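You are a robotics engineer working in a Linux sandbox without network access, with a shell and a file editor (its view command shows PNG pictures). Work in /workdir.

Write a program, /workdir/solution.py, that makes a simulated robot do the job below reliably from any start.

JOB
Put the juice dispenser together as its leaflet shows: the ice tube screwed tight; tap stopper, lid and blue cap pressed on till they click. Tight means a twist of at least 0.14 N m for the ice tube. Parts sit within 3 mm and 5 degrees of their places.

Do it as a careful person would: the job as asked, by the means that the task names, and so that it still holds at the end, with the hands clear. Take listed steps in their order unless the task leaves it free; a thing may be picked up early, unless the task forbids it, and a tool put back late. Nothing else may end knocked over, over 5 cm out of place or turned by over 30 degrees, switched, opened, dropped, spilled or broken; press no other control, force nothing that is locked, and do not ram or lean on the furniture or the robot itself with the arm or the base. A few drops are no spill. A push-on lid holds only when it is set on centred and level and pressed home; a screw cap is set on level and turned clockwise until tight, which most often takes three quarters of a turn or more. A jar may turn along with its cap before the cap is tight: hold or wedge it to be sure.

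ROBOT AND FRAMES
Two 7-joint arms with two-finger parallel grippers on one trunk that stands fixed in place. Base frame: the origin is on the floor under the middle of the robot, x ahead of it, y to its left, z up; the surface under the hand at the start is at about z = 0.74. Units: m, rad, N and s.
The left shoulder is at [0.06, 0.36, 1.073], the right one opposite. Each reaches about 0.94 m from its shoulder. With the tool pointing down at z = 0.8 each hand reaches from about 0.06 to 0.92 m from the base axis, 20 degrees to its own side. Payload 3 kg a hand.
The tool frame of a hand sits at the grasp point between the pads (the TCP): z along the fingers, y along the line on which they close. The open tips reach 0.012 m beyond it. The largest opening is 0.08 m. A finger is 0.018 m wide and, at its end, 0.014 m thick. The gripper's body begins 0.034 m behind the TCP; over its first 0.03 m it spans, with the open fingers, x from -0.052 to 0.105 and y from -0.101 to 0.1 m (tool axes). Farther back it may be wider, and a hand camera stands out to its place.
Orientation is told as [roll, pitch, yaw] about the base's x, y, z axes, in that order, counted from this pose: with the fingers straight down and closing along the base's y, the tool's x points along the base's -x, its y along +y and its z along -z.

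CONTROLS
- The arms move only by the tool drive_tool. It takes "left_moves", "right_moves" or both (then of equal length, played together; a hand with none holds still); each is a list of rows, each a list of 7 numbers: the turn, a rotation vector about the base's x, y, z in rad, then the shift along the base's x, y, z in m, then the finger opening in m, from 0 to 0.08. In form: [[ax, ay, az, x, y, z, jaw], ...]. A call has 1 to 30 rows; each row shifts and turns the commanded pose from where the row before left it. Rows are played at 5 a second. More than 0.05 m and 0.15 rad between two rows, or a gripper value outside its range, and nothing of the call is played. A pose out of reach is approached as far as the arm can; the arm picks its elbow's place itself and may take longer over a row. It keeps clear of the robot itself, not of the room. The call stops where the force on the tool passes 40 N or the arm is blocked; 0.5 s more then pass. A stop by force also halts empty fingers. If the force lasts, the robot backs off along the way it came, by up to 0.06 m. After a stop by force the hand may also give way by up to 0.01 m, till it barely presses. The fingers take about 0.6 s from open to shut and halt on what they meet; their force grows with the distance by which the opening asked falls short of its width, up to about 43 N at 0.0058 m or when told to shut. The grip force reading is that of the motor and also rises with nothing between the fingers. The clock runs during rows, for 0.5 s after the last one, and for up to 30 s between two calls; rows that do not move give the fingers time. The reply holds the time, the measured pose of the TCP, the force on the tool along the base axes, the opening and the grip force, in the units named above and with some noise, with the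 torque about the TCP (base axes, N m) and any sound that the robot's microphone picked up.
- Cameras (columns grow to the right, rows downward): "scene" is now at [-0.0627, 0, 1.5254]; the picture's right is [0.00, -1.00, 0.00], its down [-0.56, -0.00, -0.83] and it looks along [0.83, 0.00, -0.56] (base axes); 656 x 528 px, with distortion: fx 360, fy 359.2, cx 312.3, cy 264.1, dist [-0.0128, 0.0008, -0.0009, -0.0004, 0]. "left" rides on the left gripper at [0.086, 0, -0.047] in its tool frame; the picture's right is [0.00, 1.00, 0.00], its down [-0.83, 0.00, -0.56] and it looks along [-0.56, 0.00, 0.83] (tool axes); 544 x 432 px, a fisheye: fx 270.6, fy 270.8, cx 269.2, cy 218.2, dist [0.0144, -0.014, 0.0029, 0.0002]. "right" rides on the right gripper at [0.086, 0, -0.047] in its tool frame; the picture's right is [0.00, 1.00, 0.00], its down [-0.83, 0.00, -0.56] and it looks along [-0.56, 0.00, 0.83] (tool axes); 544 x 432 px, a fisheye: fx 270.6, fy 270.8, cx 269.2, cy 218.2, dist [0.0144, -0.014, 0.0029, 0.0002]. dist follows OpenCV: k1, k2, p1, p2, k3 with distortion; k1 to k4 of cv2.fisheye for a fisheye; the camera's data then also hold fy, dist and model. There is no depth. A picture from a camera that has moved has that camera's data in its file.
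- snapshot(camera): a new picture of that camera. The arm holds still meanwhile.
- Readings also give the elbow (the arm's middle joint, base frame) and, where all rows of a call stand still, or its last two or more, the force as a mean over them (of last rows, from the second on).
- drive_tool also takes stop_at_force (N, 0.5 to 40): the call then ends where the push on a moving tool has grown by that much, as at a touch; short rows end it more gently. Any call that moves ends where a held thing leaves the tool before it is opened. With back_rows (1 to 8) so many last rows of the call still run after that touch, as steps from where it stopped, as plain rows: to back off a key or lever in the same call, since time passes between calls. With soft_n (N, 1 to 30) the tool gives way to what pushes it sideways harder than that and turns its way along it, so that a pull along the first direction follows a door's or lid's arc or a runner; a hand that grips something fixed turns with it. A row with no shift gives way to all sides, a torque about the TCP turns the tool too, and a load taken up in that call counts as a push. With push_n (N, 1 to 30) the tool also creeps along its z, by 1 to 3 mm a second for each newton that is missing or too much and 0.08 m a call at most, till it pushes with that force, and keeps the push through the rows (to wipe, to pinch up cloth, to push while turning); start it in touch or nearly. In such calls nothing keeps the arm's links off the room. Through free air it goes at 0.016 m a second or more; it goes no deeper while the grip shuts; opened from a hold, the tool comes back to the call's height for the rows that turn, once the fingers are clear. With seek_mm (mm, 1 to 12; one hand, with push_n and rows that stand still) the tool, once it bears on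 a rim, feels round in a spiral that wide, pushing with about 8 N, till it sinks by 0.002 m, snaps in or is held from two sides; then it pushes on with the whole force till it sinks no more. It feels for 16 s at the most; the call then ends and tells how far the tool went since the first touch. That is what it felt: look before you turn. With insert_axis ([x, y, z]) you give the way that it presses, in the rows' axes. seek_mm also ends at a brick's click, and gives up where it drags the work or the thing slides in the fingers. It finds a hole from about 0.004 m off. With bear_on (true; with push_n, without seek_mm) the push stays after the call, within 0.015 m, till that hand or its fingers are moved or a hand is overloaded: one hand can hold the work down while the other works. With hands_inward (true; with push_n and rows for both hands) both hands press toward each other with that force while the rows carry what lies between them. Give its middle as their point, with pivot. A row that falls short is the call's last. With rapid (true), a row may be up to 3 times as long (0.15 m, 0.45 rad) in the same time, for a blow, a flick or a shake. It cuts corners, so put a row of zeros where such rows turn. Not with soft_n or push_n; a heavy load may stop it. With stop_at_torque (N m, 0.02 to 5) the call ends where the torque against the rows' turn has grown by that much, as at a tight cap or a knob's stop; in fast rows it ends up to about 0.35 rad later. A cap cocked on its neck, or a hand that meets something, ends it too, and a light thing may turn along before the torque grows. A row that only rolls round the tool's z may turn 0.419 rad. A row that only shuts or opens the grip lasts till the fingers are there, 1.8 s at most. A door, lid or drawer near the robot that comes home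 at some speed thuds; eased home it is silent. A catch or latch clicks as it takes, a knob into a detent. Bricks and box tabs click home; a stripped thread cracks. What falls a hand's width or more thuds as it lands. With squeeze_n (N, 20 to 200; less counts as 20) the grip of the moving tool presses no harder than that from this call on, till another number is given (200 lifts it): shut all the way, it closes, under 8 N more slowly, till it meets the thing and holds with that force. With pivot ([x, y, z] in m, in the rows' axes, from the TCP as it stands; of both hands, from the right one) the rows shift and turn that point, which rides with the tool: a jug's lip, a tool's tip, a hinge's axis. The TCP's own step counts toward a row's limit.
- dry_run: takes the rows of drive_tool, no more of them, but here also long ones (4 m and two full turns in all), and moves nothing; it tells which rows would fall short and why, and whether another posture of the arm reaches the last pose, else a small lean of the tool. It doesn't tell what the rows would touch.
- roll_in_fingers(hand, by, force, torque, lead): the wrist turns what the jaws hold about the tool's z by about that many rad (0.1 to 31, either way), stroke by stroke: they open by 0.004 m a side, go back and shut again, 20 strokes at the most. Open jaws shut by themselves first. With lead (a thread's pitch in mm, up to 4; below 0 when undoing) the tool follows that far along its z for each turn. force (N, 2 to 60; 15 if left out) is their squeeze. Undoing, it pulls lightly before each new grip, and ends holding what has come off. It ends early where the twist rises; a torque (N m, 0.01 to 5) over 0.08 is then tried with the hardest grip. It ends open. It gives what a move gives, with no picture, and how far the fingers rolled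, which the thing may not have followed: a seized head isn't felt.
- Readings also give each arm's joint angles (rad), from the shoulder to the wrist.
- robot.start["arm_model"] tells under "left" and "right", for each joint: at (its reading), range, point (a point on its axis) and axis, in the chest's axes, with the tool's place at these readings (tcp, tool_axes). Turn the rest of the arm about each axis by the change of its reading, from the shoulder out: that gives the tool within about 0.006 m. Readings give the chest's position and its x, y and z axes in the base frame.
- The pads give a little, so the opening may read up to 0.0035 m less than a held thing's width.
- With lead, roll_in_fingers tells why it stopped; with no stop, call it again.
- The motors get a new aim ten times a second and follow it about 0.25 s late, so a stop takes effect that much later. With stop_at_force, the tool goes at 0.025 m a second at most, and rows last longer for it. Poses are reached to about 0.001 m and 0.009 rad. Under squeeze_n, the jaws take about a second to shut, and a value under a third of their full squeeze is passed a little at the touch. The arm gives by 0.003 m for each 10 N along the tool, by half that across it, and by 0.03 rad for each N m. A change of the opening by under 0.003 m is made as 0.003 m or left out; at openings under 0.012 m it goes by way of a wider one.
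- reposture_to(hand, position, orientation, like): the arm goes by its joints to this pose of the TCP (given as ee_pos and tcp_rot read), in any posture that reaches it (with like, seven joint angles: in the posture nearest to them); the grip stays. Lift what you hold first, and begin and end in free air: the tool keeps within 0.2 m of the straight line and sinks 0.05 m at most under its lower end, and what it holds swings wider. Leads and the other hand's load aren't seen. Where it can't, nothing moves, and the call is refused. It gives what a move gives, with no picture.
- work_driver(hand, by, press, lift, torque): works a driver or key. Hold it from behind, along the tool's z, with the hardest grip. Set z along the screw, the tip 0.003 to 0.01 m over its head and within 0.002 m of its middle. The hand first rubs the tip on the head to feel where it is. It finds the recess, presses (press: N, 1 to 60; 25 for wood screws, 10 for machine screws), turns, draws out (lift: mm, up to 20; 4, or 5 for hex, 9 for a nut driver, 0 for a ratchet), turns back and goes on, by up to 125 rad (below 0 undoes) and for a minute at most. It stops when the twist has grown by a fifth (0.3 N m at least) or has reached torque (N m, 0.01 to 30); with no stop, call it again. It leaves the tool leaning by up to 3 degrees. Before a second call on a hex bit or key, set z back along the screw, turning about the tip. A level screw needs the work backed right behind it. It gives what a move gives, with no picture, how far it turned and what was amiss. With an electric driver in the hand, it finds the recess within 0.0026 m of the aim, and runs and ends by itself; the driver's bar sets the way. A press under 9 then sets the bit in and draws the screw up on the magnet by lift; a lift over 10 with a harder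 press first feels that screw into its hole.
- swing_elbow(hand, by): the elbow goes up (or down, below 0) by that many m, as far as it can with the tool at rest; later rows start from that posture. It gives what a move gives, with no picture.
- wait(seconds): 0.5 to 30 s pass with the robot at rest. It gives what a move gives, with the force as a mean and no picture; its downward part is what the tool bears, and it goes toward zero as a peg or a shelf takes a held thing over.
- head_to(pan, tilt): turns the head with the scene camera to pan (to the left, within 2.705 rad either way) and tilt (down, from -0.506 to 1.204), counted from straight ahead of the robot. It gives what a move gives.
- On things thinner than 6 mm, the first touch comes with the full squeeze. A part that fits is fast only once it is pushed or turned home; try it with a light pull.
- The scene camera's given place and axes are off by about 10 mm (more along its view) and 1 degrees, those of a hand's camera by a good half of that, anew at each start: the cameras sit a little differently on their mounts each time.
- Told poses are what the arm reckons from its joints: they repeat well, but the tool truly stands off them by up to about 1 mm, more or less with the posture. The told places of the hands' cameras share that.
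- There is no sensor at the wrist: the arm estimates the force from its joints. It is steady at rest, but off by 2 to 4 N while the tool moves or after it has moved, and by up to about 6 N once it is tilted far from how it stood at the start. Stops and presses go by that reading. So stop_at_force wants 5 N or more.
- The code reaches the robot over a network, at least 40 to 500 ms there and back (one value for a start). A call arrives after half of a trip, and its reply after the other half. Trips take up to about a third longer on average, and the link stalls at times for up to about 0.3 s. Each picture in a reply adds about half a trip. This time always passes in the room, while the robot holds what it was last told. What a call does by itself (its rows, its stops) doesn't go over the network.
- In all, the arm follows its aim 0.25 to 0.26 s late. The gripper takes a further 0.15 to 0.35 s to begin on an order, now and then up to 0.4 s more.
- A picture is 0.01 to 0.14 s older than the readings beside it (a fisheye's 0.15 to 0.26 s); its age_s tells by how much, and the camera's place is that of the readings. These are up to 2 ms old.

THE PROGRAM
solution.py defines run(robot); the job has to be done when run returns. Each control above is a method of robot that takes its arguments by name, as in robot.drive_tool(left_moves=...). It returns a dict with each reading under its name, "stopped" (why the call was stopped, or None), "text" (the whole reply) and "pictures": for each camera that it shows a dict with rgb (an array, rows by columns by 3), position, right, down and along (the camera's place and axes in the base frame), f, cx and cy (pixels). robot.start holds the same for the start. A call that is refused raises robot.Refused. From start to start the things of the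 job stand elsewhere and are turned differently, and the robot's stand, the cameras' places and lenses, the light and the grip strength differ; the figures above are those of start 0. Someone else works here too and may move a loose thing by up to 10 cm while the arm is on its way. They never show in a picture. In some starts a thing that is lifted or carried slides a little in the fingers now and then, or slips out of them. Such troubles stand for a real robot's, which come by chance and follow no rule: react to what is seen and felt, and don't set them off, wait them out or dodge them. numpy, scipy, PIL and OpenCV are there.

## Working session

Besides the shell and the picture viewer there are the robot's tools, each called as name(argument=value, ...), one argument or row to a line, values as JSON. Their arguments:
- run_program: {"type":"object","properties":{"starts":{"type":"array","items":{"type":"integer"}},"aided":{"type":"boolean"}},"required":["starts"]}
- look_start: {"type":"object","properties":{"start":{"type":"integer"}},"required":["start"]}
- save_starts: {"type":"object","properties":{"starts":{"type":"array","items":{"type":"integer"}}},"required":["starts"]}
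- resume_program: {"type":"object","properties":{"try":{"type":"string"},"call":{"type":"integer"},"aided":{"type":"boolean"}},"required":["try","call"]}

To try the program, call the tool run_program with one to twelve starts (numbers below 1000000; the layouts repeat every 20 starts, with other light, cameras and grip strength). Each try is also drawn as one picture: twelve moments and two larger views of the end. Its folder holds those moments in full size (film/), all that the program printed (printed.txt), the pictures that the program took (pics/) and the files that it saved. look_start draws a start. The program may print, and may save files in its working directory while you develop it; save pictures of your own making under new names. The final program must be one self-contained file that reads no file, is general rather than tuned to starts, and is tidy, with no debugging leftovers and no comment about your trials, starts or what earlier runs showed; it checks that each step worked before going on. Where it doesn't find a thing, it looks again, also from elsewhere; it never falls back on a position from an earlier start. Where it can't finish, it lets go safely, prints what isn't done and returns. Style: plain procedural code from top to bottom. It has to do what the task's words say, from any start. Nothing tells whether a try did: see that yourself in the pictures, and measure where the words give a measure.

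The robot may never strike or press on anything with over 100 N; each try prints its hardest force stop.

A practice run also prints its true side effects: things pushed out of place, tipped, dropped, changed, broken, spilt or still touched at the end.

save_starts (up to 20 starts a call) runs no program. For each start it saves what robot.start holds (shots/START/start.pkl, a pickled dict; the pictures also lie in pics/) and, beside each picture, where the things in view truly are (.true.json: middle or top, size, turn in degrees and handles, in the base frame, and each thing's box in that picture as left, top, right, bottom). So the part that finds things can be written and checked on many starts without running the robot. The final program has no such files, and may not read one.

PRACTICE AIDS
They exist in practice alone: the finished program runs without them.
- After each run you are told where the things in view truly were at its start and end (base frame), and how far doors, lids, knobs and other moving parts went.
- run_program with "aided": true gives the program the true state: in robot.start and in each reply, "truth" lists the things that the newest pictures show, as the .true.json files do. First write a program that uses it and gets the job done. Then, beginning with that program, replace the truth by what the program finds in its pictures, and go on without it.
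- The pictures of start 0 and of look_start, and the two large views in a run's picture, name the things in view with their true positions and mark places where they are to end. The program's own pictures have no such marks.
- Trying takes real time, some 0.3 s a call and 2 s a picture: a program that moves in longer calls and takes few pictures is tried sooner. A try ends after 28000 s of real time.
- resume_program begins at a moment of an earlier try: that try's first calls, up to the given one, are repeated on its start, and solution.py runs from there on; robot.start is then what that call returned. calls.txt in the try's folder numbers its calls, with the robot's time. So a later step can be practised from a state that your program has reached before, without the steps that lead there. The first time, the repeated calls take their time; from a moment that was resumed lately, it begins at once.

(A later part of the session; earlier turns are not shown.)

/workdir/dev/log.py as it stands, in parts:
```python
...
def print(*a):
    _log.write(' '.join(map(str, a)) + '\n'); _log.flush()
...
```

run_program(
  starts=[2012,2013,2014,2015,2016,2017,2018,2019,2020,2021,2022,2023],
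)

```text
start 2012: the program ran to its end; ended at 462 s after 236 calls; force stops 0; side effects: none; picture: runs/052_start2012/film.png
truly, at the start (base frame, m): dispenser stand middle [0.508, 0.165, 0.808], turned 169.0 degrees; drip cup middle [0.357, -0.045, 0.754], turned -88.0 degrees; drip grid middle [0.362, -0.14, 0.773], turned -88.0 degrees; dispenser tank middle [0.448, 0.466, 0.811], turned -87.0 degrees; tap stopper middle [0.429, -0.103, 0.759], turned -88.0 degrees; ice tube middle [0.517, 0.349, 0.828], turned -87.0 degrees; dispenser lid middle [0.516, -0.057, 0.759], turned -88.0 degrees; ice tube cap middle [0.481, -0.181, 0.753], turned -88.0 degrees; dispenser leaflet middle [0.754, 0.196, 0.873], turned -95.0 degrees; dispenser parts tray middle [0.449, -0.107, 0.754], turned -88.0 degrees; dispenser tank tray middle [0.428, 0.424, 0.747], turned -87.0 degrees; ripe mango bottle middle [0.535, -0.51, 0.814], turned -40.0 degrees; green mango bottle middle [0.695, -0.51, 0.814], turned 10.0 degrees
truly, at the end (base frame, m): dispenser stand middle [0.495, 0.158, 0.808], turned -78.0 degrees; drip cup middle [0.435, 0.145, 0.762], turned -53.0 degrees; drip grid middle [0.436, 0.144, 0.771], turned -11.0 degrees; dispenser tank middle [0.508, 0.161, 0.912], turned -78.0 degrees; tap stopper middle [0.436, 0.145, 0.882], turned -60.0 degrees; ice tube middle [0.531, 0.166, 0.934], turned -86.0 degrees; dispenser lid middle [0.531, 0.166, 0.986], turned -54.0 degrees; ice tube cap middle [0.531, 0.166, 1.016], turned -93.0 degrees; ripe mango bottle middle [0.535, -0.51, 0.814], turned -40.0 degrees; dispenser tank tray middle [0.428, 0.425, 0.747], turned -87.0 degrees; green mango bottle middle [0.535, -0.595, 0.814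], turned -15.0 degrees; green mango bottle middle [0.695, -0.51, 0.814], turned 10.0 degrees; mango milk bottle middle [0.535, -0.68, 0.814], turned 60.0 degrees; dispenser parts tray middle [0.449, -0.107, 0.754], turned -88.0 degrees
The dispenser is put together.

start 2013: the program ran to its end; ended at 438 s after 234 calls; force stops 0; side effects: none; picture: runs/052_start2013/film.png
truly, at the start (base frame, m): dispenser stand middle [0.57, 0.211, 0.808], turned -95.0 degrees; drip cup middle [0.459, -0.013, 0.754], turned -94.0 degrees; drip grid middle [0.454, -0.108, 0.773], turned -94.0 degrees; dispenser tank middle [0.562, 0.562, 0.811], turned -86.0 degrees; tap stopper middle [0.524, -0.078, 0.759], turned -94.0 degrees; ice tube middle [0.633, 0.447, 0.828], turned -86.0 degrees; dispenser lid middle [0.615, -0.041, 0.759], turned -94.0 degrees; ice tube cap middle [0.569, -0.161, 0.753], turned -94.0 degrees; dispenser tank tray middle [0.543, 0.521, 0.747], turned -86.0 degrees; ripe mango bottle middle [0.635, -0.46, 0.814], turned -40.0 degrees; dispenser parts tray middle [0.544, -0.084, 0.754], turned -94.0 degrees; dispenser leaflet middle [0.859, 0.205, 0.873], turned -84.0 degrees; green mango bottle middle [0.795, -0.46, 0.814], turned 10.0 degrees; green mango bottle middle [0.635, -0.545, 0.814], turned -15.0 degrees
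truly, at the end (base frame, m): dispenser stand middle [0.558, 0.215, 0.808], turned -74.0 degrees; drip cup middle [0.499, 0.199, 0.762], turned -66.0 degrees; drip grid middle [0.499, 0.199, 0.771], turned -51.0 degrees; dispenser tank middle [0.57, 0.218, 0.912], turned -73.0 degrees; tap stopper middle [0.5, 0.197, 0.882], turned -88.0 degrees; ice tube middle [0.593, 0.225, 0.934], turned -95.0 degrees; dispenser lid middle [0.593, 0.225, 0.986], turned -66.0 degrees; ice tube cap middle [0.593, 0.225, 1.016], turned -88.0 degrees; ripe mango bottle middle [0.635, -0.46, 0.814], turned -40.0 degrees; dispenser tank tray middle [0.543, 0.521, 0.747], turned -86.0 degrees; green mango bottle middle [0.635, -0.545, 0.814], turned -15.0 degrees
The dispenser is put together.

start 2014: the program ran to its end; ended at 579 s after 280 calls; force stops 0; side effects: none; picture: runs/052_start2014/film.png
truly, at the start (base frame, m): dispenser stand middle [0.409, 0.215, 0.808], turned 41.0 degrees; drip cup middle [0.355, 0.015, 0.754], turned -90.0 degrees; drip grid middle [0.357, -0.08, 0.773], turned -90.0 degrees; dispenser tank middle [0.467, 0.52, 0.811], turned -90.0 degrees; tap stopper middle [0.425, -0.045, 0.759], turned -90.0 degrees; ice tube middle [0.53, 0.4, 0.828], turned -90.0 degrees; dispenser lid middle [0.513, -0.002, 0.759], turned -90.0 degrees; ice tube cap middle [0.475, -0.125, 0.753], turned -90.0 degrees; dispenser leaflet middle [0.742, 0.268, 0.873], turned -83.0 degrees; dispenser tank tray middle [0.445, 0.48, 0.747], turned -90.0 degrees; dispenser parts tray middle [0.445, -0.05, 0.754], turned -90.0 degrees
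truly, at the end (base frame, m): dispenser stand middle [0.465, 0.215, 0.808], turned -72.0 degrees; drip cup middle [0.406, 0.194, 0.762], turned -75.0 degrees; drip grid middle [0.406, 0.193, 0.771], turned -16.0 degrees; dispenser tank middle [0.477, 0.218, 0.912], turned -72.0 degrees; tap stopper middle [0.407, 0.195, 0.882], turned -72.0 degrees; ice tube middle [0.499, 0.226, 0.934], turned -109.0 degrees; dispenser lid middle [0.499, 0.226, 0.986], turned -56.0 degrees; ice tube cap middle [0.499, 0.226, 1.016], turned -86.0 degrees; ripe mango bottle middle [0.535, -0.46, 0.814], turned -40.0 degrees; green mango bottle middle [0.535, -0.545, 0.814], turned -15.0 degrees; dispenser tank tray middle [0.445, 0.48, 0.747], turned -90.0 degrees; mango milk bottle middle [0.535, -0.63, 0.814], turned 60.0 degrees; green mango bottle middle [0.695, -0.46, 0.814], turned 10.0 degrees; mango milk bottle middle [0.695, -0.545, 0.814], turned 35.0 degrees
Trouble: the right hand was stopped: stopped in row 2 (right hand): the held thing left the tool; the commanded pose is now the measured one
The dispenser is put together.

start 2015: the program ran to its end; ended at 425 s after 233 calls; force stops 0; side effects: none; picture: runs/052_start2015/film.png
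truly, at the start (base frame, m): dispenser stand middle [0.528, 0.205, 0.808], turned -129.0 degrees; drip cup middle [0.402, 0.009, 0.754], turned -92.0 degrees; drip grid middle [0.4, -0.086, 0.773], turned -92.0 degrees; dispenser tank middle [0.489, 0.539, 0.811], turned -88.0 degrees; tap stopper middle [0.469, -0.054, 0.759], turned -92.0 degrees; ice tube middle [0.557, 0.422, 0.828], turned -88.0 degrees; dispenser lid middle [0.559, -0.014, 0.759], turned -92.0 degrees; ice tube cap middle [0.516, -0.136, 0.753], turned -92.0 degrees; dispenser parts tray middle [0.489, -0.059, 0.754], turned -92.0 degrees; dispenser leaflet middle [0.799, 0.185, 0.873], turned -90.0 degrees; ripe mango bottle middle [0.585, -0.46, 0.814], turned -40.0 degrees
truly, at the end (base frame, m): dispenser stand middle [0.52, 0.214, 0.808], turned -72.0 degrees; drip cup middle [0.462, 0.196, 0.762], turned -70.0 degrees; drip grid middle [0.463, 0.196, 0.771], turned -42.0 degrees; dispenser tank middle [0.532, 0.218, 0.912], turned -73.0 degrees; tap stopper middle [0.462, 0.197, 0.882], turned -91.0 degrees; ice tube middle [0.554, 0.225, 0.934], turned -96.0 degrees; dispenser lid middle [0.554, 0.225, 0.986], turned -58.0 degrees; ice tube cap middle [0.554, 0.225, 1.016], turned -89.0 degrees; ripe mango bottle middle [0.585, -0.46, 0.814], turned -40.0 degrees; dispenser tank tray middle [0.468, 0.499, 0.747], turned -88.0 degrees; green mango bottle middle [0.585, -0.545, 0.814], turned -15.0 degrees; mango milk bottle middle [0.585, -0.63, 0.814], turned 60.0 degrees
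The dispenser is put together.

start 2016: the program ran to its end; ended at 436 s after 238 calls; force stops 0; side effects: none; picture: runs/052_start2016/film.png
truly, at the start (base frame, m): dispenser stand middle [0.498, 0.131, 0.808], turned 65.0 degrees; drip cup middle [0.407, -0.089, 0.754], turned -90.0 degrees; drip grid middle [0.409, -0.184, 0.773], turned -90.0 degrees; dispenser tank middle [0.497, 0.436, 0.811], turned -90.0 degrees; tap stopper middle [0.477, -0.149, 0.759], turned -90.0 degrees; ice tube middle [0.56, 0.316, 0.828], turned -90.0 degrees; dispenser lid middle [0.565, -0.106, 0.759], turned -90.0 degrees; ice tube cap middle [0.527, -0.229, 0.753], turned -90.0 degrees; dispenser parts tray middle [0.497, -0.154, 0.754], turned -90.0 degrees; dispenser leaflet middle [0.801, 0.078, 0.873], turned -95.0 degrees; dispenser tank tray middle [0.475, 0.396, 0.747], turned -90.0 degrees
truly, at the end (base frame, m): dispenser stand middle [0.482, 0.124, 0.808], turned -70.0 degrees; drip cup middle [0.424, 0.103, 0.762], turned -37.0 degrees; drip grid middle [0.425, 0.102, 0.771], turned 4.0 degrees; dispenser tank middle [0.494, 0.129, 0.912], turned -71.0 degrees; tap stopper middle [0.425, 0.105, 0.882], turned -55.0 degrees; ice tube middle [0.516, 0.136, 0.934], turned -89.0 degrees; dispenser lid middle [0.516, 0.136, 0.986], turned -59.0 degrees; ice tube cap middle [0.516, 0.136, 1.016], turned -88.0 degrees; dispenser tank tray middle [0.475, 0.396, 0.747], turned -90.0 degrees; ripe mango bottle middle [0.585, -0.56, 0.814], turned -40.0 degrees; dispenser parts tray middle [0.497, -0.154, 0.754], turned -90.0 degrees; green mango bottle middle [0.585, -0.645, 0.814], turned -15.0 degrees
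The dispenser is put together.

start 2017: the program ran to its end; ended at 481 s after 234 calls; force stops 0; side effects: none; picture: runs/052_start2017/film.png
truly, at the start (base frame, m): dispenser stand middle [0.575, 0.114, 0.808], turned 163.0 degrees; drip cup middle [0.45, -0.117, 0.754], turned -89.0 degrees; drip grid middle [0.454, -0.212, 0.773], turned -89.0 degrees; dispenser tank middle [0.559, 0.445, 0.811], turned -93.0 degrees; tap stopper middle [0.521, -0.175, 0.759], turned -89.0 degrees; ice tube middle [0.617, 0.322, 0.828], turned -93.0 degrees; dispenser lid middle [0.608, -0.13, 0.759], turned -89.0 degrees; ice tube cap middle [0.574, -0.254, 0.753], turned -89.0 degrees; dispenser leaflet middle [0.828, 0.038, 0.873], turned -86.0 degrees; ripe mango bottle middle [0.635, -0.56, 0.814], turned -40.0 degrees; dispenser tank tray middle [0.535, 0.406, 0.747], turned -93.0 degrees; dispenser parts tray middle [0.542, -0.18, 0.754], turned -89.0 degrees; green mango bottle middle [0.635, -0.645, 0.814], turned -15.0 degrees; green mango bottle middle [0.795, -0.56, 0.814], turned 10.0 degrees
truly, at the end (base frame, m): dispenser stand middle [0.559, 0.111, 0.808], turned -74.0 degrees; drip cup middle [0.501, 0.094, 0.762], turned -45.0 degrees; drip grid middle [0.501, 0.093, 0.771], turned -14.0 degrees; dispenser tank middle [0.571, 0.114, 0.912], turned -74.0 degrees; tap stopper middle [0.5, 0.094, 0.882], turned -84.0 degrees; ice tube middle [0.594, 0.12, 0.934], turned -90.0 degrees; dispenser lid middle [0.594, 0.12, 0.986], turned -58.0 degrees; ice tube cap middle [0.594, 0.12, 1.016], turned -98.0 degrees; dispenser tank tray middle [0.535, 0.406, 0.747], turned -93.0 degrees; ripe mango bottle middle [0.635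, -0.56, 0.814], turned -40.0 degrees; dispenser parts tray middle [0.542, -0.18, 0.754], turned -89.0 degrees
The dispenser is put together.

start 2018: the program ran to its end; ended at 546 s after 260 calls; force stops 0; side effects: none; picture: runs/052_start2018/film.png
truly, at the start (base frame, m): dispenser stand middle [0.449, 0.167, 0.808], turned 110.0 degrees; drip cup middle [0.402, -0.011, 0.754], turned -89.0 degrees; drip grid middle [0.405, -0.106, 0.773], turned -89.0 degrees; dispenser tank middle [0.505, 0.465, 0.811], turned -93.0 degrees; tap stopper middle [0.473, -0.07, 0.759], turned -89.0 degrees; ice tube middle [0.563, 0.342, 0.828], turned -93.0 degrees; dispenser lid middle [0.56, -0.025, 0.759], turned -89.0 degrees; ice tube cap middle [0.524, -0.149, 0.753], turned -89.0 degrees; ripe mango bottle middle [0.585, -0.51, 0.814], turned -40.0 degrees; dispenser leaflet middle [0.786, 0.178, 0.873], turned -84.0 degrees; dispenser tank tray middle [0.482, 0.426, 0.747], turned -93.0 degrees; dispenser parts tray middle [0.493, -0.074, 0.754], turned -89.0 degrees; green mango bottle middle [0.745, -0.51, 0.814], turned 10.0 degrees; green mango bottle middle [0.585, -0.595, 0.814], turned -15.0 degrees
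truly, at the end (base frame, m): dispenser stand middle [0.464, 0.175, 0.808], turned -69.0 degrees; drip cup middle [0.406, 0.153, 0.762], turned -66.0 degrees; drip grid middle [0.406, 0.153, 0.771], turned -24.0 degrees; dispenser tank middle [0.476, 0.179, 0.912], turned -71.0 degrees; tap stopper middle [0.406, 0.155, 0.882], turned -82.0 degrees; ice tube middle [0.498, 0.187, 0.934], turned -113.0 degrees; dispenser lid middle [0.498, 0.187, 0.986], turned -51.0 degrees; ice tube cap middle [0.498, 0.187, 1.016], turned -93.0 degrees; ripe mango bottle middle [0.585, -0.51, 0.814], turned -40.0 degrees; dispenser tank tray middle [0.482, 0.426, 0.747], turned -93.0 degrees; green mango bottle middle [0.585, -0.595, 0.814], turned -15.0 degrees
Trouble: the right hand was stopped: stopped in row 2 (right hand): the held thing left the tool; the commanded pose is now the measured one
The dispenser is put together.

start 2019: the program ran to its end; ended at 499 s after 234 calls; force stops 0; side effects: none; picture: runs/052_start2019/film.png
truly, at the start (base frame, m): dispenser stand middle [0.474, 0.158, 0.808], turned 140.0 degrees; drip cup middle [0.456, -0.04, 0.754], turned -89.0 degrees; drip grid middle [0.459, -0.135, 0.773], turned -89.0 degrees; dispenser tank middle [0.552, 0.511, 0.811], turned -90.0 degrees; tap stopper middle [0.526, -0.099, 0.759], turned -89.0 degrees; ice tube middle [0.615, 0.391, 0.828], turned -90.0 degrees; dispenser lid middle [0.614, -0.055, 0.759], turned -89.0 degrees; ice tube cap middle [0.577, -0.178, 0.753], turned -89.0 degrees; dispenser parts tray middle [0.546, -0.104, 0.754], turned -89.0 degrees; dispenser leaflet middle [0.838, 0.09, 0.873], turned -87.0 degrees; ripe mango bottle middle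 [0.635, -0.51, 0.814], turned -40.0 degrees
truly, at the end (base frame, m): dispenser stand middle [0.476, 0.179, 0.808], turned -76.0 degrees; drip cup middle [0.416, 0.164, 0.762], turned -74.0 degrees; drip grid middle [0.416, 0.164, 0.771], turned -45.0 degrees; dispenser tank middle [0.489, 0.183, 0.912], turned -78.0 degrees; tap stopper middle [0.417, 0.167, 0.882], turned -96.0 degrees; ice tube middle [0.512, 0.188, 0.934], turned -97.0 degrees; dispenser lid middle [0.512, 0.188, 0.986], turned -58.0 degrees; ice tube cap middle [0.512, 0.188, 1.016], turned -88.0 degrees; dispenser tank tray middle [0.53, 0.471, 0.747], turned -90.0 degrees; ripe mango bottle middle [0.635, -0.51, 0.814], turned -40.0 degrees; green mango bottle middle [0.635, -0.595, 0.814], turned -15.0 degrees
The dispenser is put together.

start 2020: the program ran to its end; ended at 557 s after 265 calls; force stops 0; side effects: none; picture: runs/052_start2020/film.png
truly, at the start (base frame, m): dispenser stand middle [0.761, 0.157, 0.808], turned 82.0 degrees; drip cup middle [0.653, -0.084, 0.754], turned -92.0 degrees; drip grid middle [0.651, -0.179, 0.773], turned -92.0 degrees; dispenser tank middle [0.757, 0.46, 0.811], turned -91.0 degrees; tap stopper middle [0.721, -0.146, 0.759], turned -92.0 degrees; ice tube middle [0.818, 0.339, 0.828], turned -91.0 degrees; dispenser lid middle [0.81, -0.106, 0.759], turned -92.0 degrees; ice tube cap middle [0.768, -0.228, 0.753], turned -92.0 degrees; dispenser parts tray middle [0.74, -0.152, 0.754], turned -92.0 degrees
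truly, at the end (base frame, m): dispenser stand middle [0.705, 0.129, 0.808], turned -67.0 degrees; drip cup middle [0.648, 0.105, 0.762], turned -64.0 degrees; drip grid middle [0.648, 0.105, 0.771], turned -76.0 degrees; dispenser tank middle [0.716, 0.134, 0.912], turned -68.0 degrees; tap stopper middle [0.648, 0.106, 0.882], turned -77.0 degrees; ice tube middle [0.738, 0.143, 0.934], turned -90.0 degrees; dispenser lid middle [0.738, 0.143, 0.986], turned -64.0 degrees; ice tube cap middle [0.738, 0.143, 1.016], turned -106.0 degrees
The dispenser is put together.

start 2021: the program ran to its end; ended at 503 s after 234 calls; force stops 0; side effects: none; picture: runs/052_start2021/film.png
truly, at the start (base frame, m): dispenser stand middle [0.493, 0.116, 0.808], turned 63.0 degrees; drip cup middle [0.406, -0.119, 0.754], turned -89.0 degrees; drip grid middle [0.41, -0.214, 0.773], turned -89.0 degrees; dispenser tank middle [0.497, 0.427, 0.811], turned -81.0 degrees; tap stopper middle [0.477, -0.177, 0.759], turned -89.0 degrees; ice tube middle [0.578, 0.318, 0.828], turned -81.0 degrees; dispenser lid middle [0.564, -0.132, 0.759], turned -89.0 degrees; ice tube cap middle [0.529, -0.256, 0.753], turned -89.0 degrees; dispenser leaflet middle [0.783, 0.066, 0.873], turned -89.0 degrees; dispenser tank tray middle [0.482, 0.384, 0.747], turned -81.0 degrees; ripe mango bottle middle [0.585, -0.56, 0.814], turned -40.0 degrees; dispenser parts tray middle [0.498, -0.181, 0.754], turned -89.0 degrees; green mango bottle middle [0.585, -0.645, 0.814], turned -15.0 degrees; green mango bottle middle [0.745, -0.56, 0.814], turned 10.0 degrees
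truly, at the end (base frame, m): dispenser stand middle [0.479, 0.103, 0.808], turned -63.0 degrees; drip cup middle [0.425, 0.074, 0.762], turned -18.0 degrees; drip grid middle [0.425, 0.075, 0.771], turned 16.0 degrees; dispenser tank middle [0.49, 0.109, 0.912], turned -63.0 degrees; tap stopper middle [0.424, 0.076, 0.882], turned -54.0 degrees; ice tube middle [0.511, 0.119, 0.934], turned -77.0 degrees; dispenser lid middle [0.511, 0.119, 0.986], turned -57.0 degrees; ice tube cap middle [0.511, 0.119, 1.016], turned -95.0 degrees; dispenser tank tray middle [0.482, 0.384, 0.747], turned -81.0 degrees; ripe mango bottle middle [0.585, -0.56, 0.814], turned -40.0 degrees; dispenser parts tray middle [0.498, -0.181, 0.754], turned -89.0 degrees; green mango bottle middle [0.585, -0.645, 0.814], turned -15.0 degrees
The dispenser is put together.

start 2022: the program ran to its end; ended at 823 s after 365 calls; force stops 0; side effects: none; picture: runs/052_start2022/film.png
truly, at the start (base frame, m): dispenser stand middle [0.403, 0.067, 0.808], turned -60.0 degrees; drip cup middle [0.354, -0.133, 0.754], turned -90.0 degrees; drip grid middle [0.356, -0.228, 0.773], turned -90.0 degrees; dispenser tank middle [0.465, 0.379, 0.811], turned -92.0 degrees; tap stopper middle [0.424, -0.192, 0.759], turned -90.0 degrees; ice tube middle [0.523, 0.256, 0.828], turned -92.0 degrees; dispenser lid middle [0.512, -0.149, 0.759], turned -90.0 degrees; ice tube cap middle [0.474, -0.272, 0.753], turned -90.0 degrees; ripe mango bottle middle [0.535, -0.61, 0.814], turned -40.0 degrees; dispenser parts tray middle [0.444, -0.197, 0.754], turned -90.0 degrees; green mango bottle middle [0.695, -0.61, 0.814], turned 10.0 degrees; dispenser leaflet middle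 [0.743, 0.042, 0.873], turned -83.0 degrees; dispenser tank tray middle [0.441, 0.34, 0.747], turned -92.0 degrees
truly, at the end (base frame, m): dispenser stand middle [0.503, 0.064, 0.808], turned -71.0 degrees; drip cup middle [0.444, 0.044, 0.762], turned -6.0 degrees; drip grid middle [0.443, 0.044, 0.771], turned -32.0 degrees; dispenser tank middle [0.515, 0.068, 0.912], turned -70.0 degrees; tap stopper middle [0.445, 0.043, 0.882], turned 146.0 degrees; ice tube middle [0.537, 0.076, 0.934], turned -84.0 degrees; dispenser lid middle [0.537, 0.076, 0.986], turned -63.0 degrees; ice tube cap middle [0.537, 0.076, 1.016], turned -100.0 degrees; dispenser tank tray middle [0.441, 0.34, 0.747], turned -92.0 degrees; ripe mango bottle middle [0.535, -0.61, 0.814], turned -40.0 degrees; dispenser parts tray middle [0.444, -0.197, 0.754], turned -90.0 degrees
Trouble: the right hand was stopped: stopped in row 9 (right hand): the held thing left the tool; the commanded pose is now the measured one
Trouble: the right hand was stopped: stopped in row 9 (right hand): the held thing left the tool; the commanded pose is now the measured one
Trouble: the grid is not seen in its place
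Trouble: it found no way there; nothing moved
The dispenser is put together.

start 2023: the program ran to its end; ended at 428 s after 234 calls; force stops 0; side effects: none; picture: runs/052_start2023/film.png
truly, at the start (base frame, m): dispenser stand middle [0.58, 0.116, 0.808], turned -90.0 degrees; drip cup middle [0.447, -0.052, 0.754], turned -85.0 degrees; drip grid middle [0.457, -0.146, 0.773], turned -85.0 degrees; dispenser tank middle [0.552, 0.469, 0.811], turned -88.0 degrees; tap stopper middle [0.522, -0.106, 0.759], turned -85.0 degrees; ice tube middle [0.618, 0.351, 0.828], turned -88.0 degrees; dispenser lid middle [0.606, -0.055, 0.759], turned -85.0 degrees; ice tube cap middle [0.579, -0.181, 0.753], turned -85.0 degrees; dispenser tank tray middle [0.531, 0.428, 0.747], turned -88.0 degrees; dispenser leaflet middle [0.849, 0.141, 0.873], turned -81.0 degrees; dispenser parts tray middle [0.542, -0.109, 0.754], turned -85.0 degrees; ripe mango bottle middle [0.635, -0.51, 0.814], turned -40.0 degrees
truly, at the end (base frame, m): dispenser stand middle [0.569, 0.156, 0.808], turned -72.0 degrees; drip cup middle [0.511, 0.137, 0.762], turned -65.0 degrees; drip grid middle [0.511, 0.138, 0.771], turned -25.0 degrees; dispenser tank middle [0.581, 0.16, 0.912], turned -74.0 degrees; tap stopper middle [0.51, 0.14, 0.882], turned -87.0 degrees; ice tube middle [0.603, 0.167, 0.934], turned -89.0 degrees; dispenser lid middle [0.603, 0.167, 0.986], turned -61.0 degrees; ice tube cap middle [0.603, 0.167, 1.016], turned -100.0 degrees; dispenser tank tray middle [0.531, 0.428, 0.747], turned -88.0 degrees; ripe mango bottle middle [0.635, -0.51, 0.814], turned -40.0 degrees; green mango bottle middle [0.635, -0.595, 0.814],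 turned -15.0 degrees
The dispenser is put together.
```

View /workdir/runs/052_start2022/film.png

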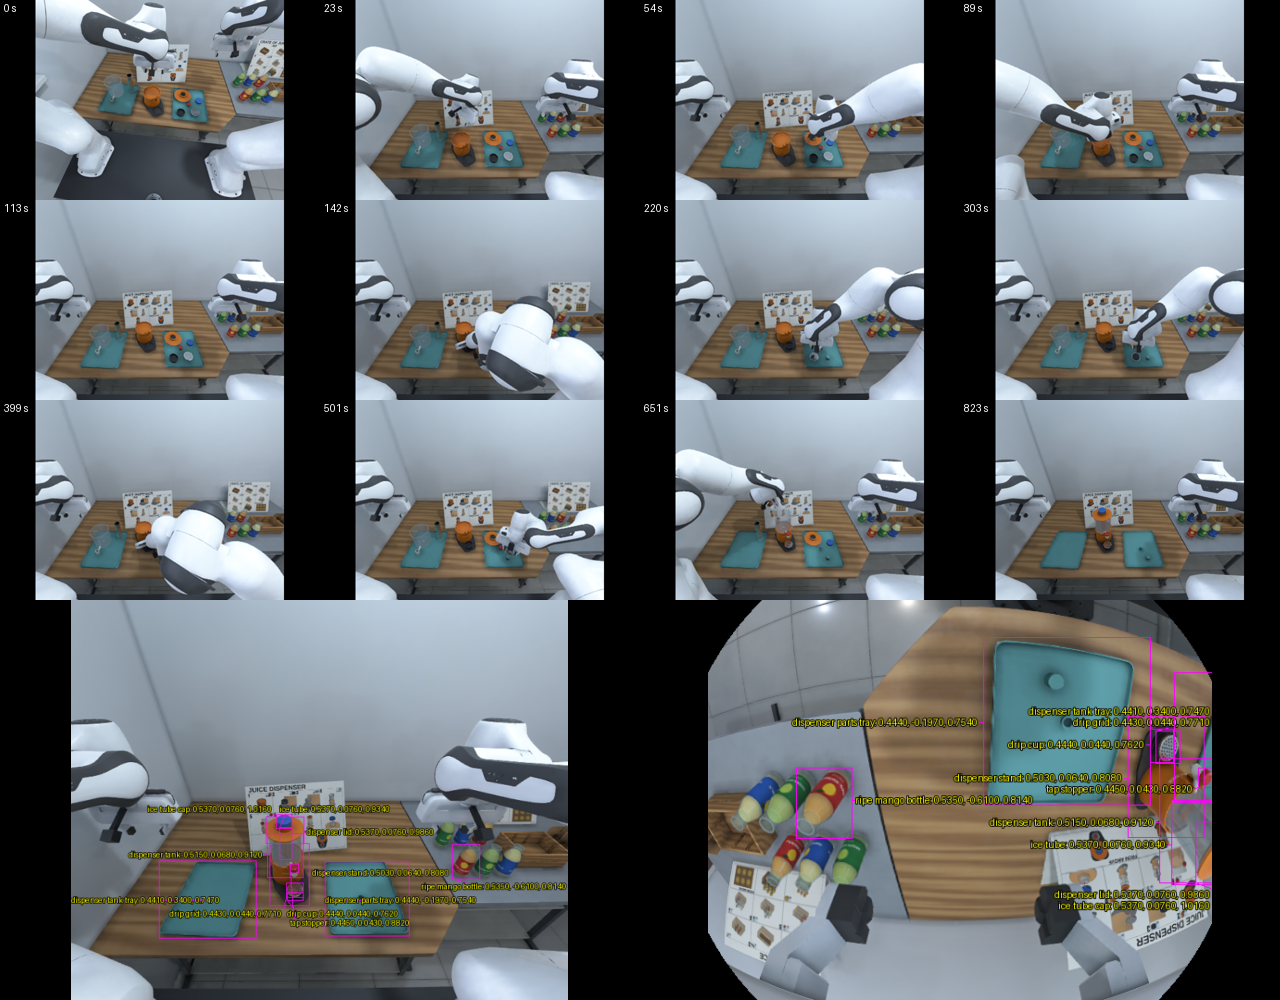

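```bash
cd /workdir; cmp solution.py dev/solution_052.py && echo same; ls runs/052_start2022; grep -n "roll_in" runs/052_start20*/calls.txt | cut -c1-200; python3 - <<'E'
import numpy as np
# stand x,y,turn ; cup ; grid ; tank turn ; stopper ; tube/lid/cap
R={2012:((495,158,-78),(435,145),(436,144),-78,(436,145),(531,166)),2013:((558,215,-74),(499,199),(499,199),-73,(500,197),(593,225)),
2014:((465,215,-72),(406,194),(406,193),-72,(407,195),(499,226)),2015:((520,214,-72),(462,196),(463,196),-73,(462,197),(554,225)),
2016:((482,124,-70),(424,103),(425,102),-71,(425,105),(516,136)),2017:((559,111,-74),(501,94),(501,93),-74,(500,94),(594,120)),
2018:((464,175,-69),(406,153),(406,153),-71,(406,155),(498,187)),2019:((476,179,-76),(416,164),(416,164),-78,(417,167),(512,188)),
2020:((705,129,-67),(648,105),(648,105),-68,(648,106),(738,143)),2021:((479,103,-63),(425,74),(425,75),-63,(424,76),(511,119)),
2022:((503,64,-71),(444,44),(443,44),-70,(445,43),(537,76)),2023:((569,156,-72),(511,137),(511,138),-74,(510,140),(603,167))}
for s,(st,cup,grid,ty,sp,tu) in R.items():
    d=lambda a:np.array([np.cos(np.radians(a-90)),np.sin(np.radians(a-90))])
    axis=np.array(st[:2])-35*d(st[2]); n=np.linalg.norm
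    print(s,'cup %.1f grid %.1f axis %.1f stopper %.1f tank turn %d'%(n(cup-axis-97*d(st[2])),n(grid-axis-97*d(st[2])),n(tu-axis),n(sp-np.array(tu)-97*d(ty)),ty-st[2]))
E
```

```text
same
calls.txt
film
film.png
pics
printed.txt
solution.py
runs/052_start2012/calls.txt:187:187 376.9 s roll_in_fingers
runs/052_start2013/calls.txt:186:186 354.6 s roll_in_fingers
runs/052_start2014/calls.txt:231:231 497.5 s roll_in_fingers
runs/052_start2015/calls.txt:185:185 345.9 s roll_in_fingers
runs/052_start2016/calls.txt:190:190 355.0 s roll_in_fingers
runs/052_start2017/calls.txt:186:186 394.6 s roll_in_fingers
runs/052_start2018/calls.txt:186:186 375.6 s roll_in_fingers
runs/052_start2019/calls.txt:186:186 404.5 s roll_in_fingers
runs/052_start2020/calls.txt:212:212 455.0 s roll_in_fingers
runs/052_start2021/calls.txt:186:186 406.3 s roll_in_fingers
runs/052_start2022/calls.txt:315:315 735.2 s roll_in_fingers
runs/052_start2023/calls.txt:185:185 344.7 s roll_in_fingers
2012 cup 0.7 grid 2.0 axis 1.9 stopper 0.8 tank turn 0
2013 cup 1.2 grid 1.2 axis 1.4 stopper 0.4 tank turn 1
2014 cup 1.8 grid 2.8 axis 0.7 stopper 1.1 tank turn 0
2015 cup 1.5 grid 2.3 axis 0.7 stopper 0.8 tank turn -1
2016 cup 0.3 grid 1.5 axis 1.1 stopper 0.9 tank turn -1
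2017 cup 1.6 grid 1.8 axis 1.5 stopper 1.1 tank turn 0
2018 cup 0.2 grid 0.2 axis 1.4 stopper 0.5 tank turn -2
2019 cup 0.2 grid 0.2 axis 2.1 stopper 0.8 tank turn -2
2020 cup 0.2 grid 0.2 axis 0.8 stopper 0.7 tank turn -1
2021 cup 1.5 grid 1.3 axis 0.8 stopper 1.2 tank turn 0
2022 cup 0.4 grid 1.4 axis 1.1 stopper 0.9 tank turn 1
2023 cup 1.0 grid 1.5 axis 0.7 stopper 0.4 tank turn -2
```

```bash
cd /workdir && cmp solution.py dev/solution_052.py && echo same && wc -l solution.py && grep -nE "open\(|truth|pickle|imwrite|\.save|start [0-9]|trial|debug" solution.py | head
```

```text
same
1601 solution.py
355:    trials = np.random.default_rng(0).uniform(-1, 1, (3000, 6))
357:        steps, score = trials * slack * narrowing, np.zeros(len(trials))
```

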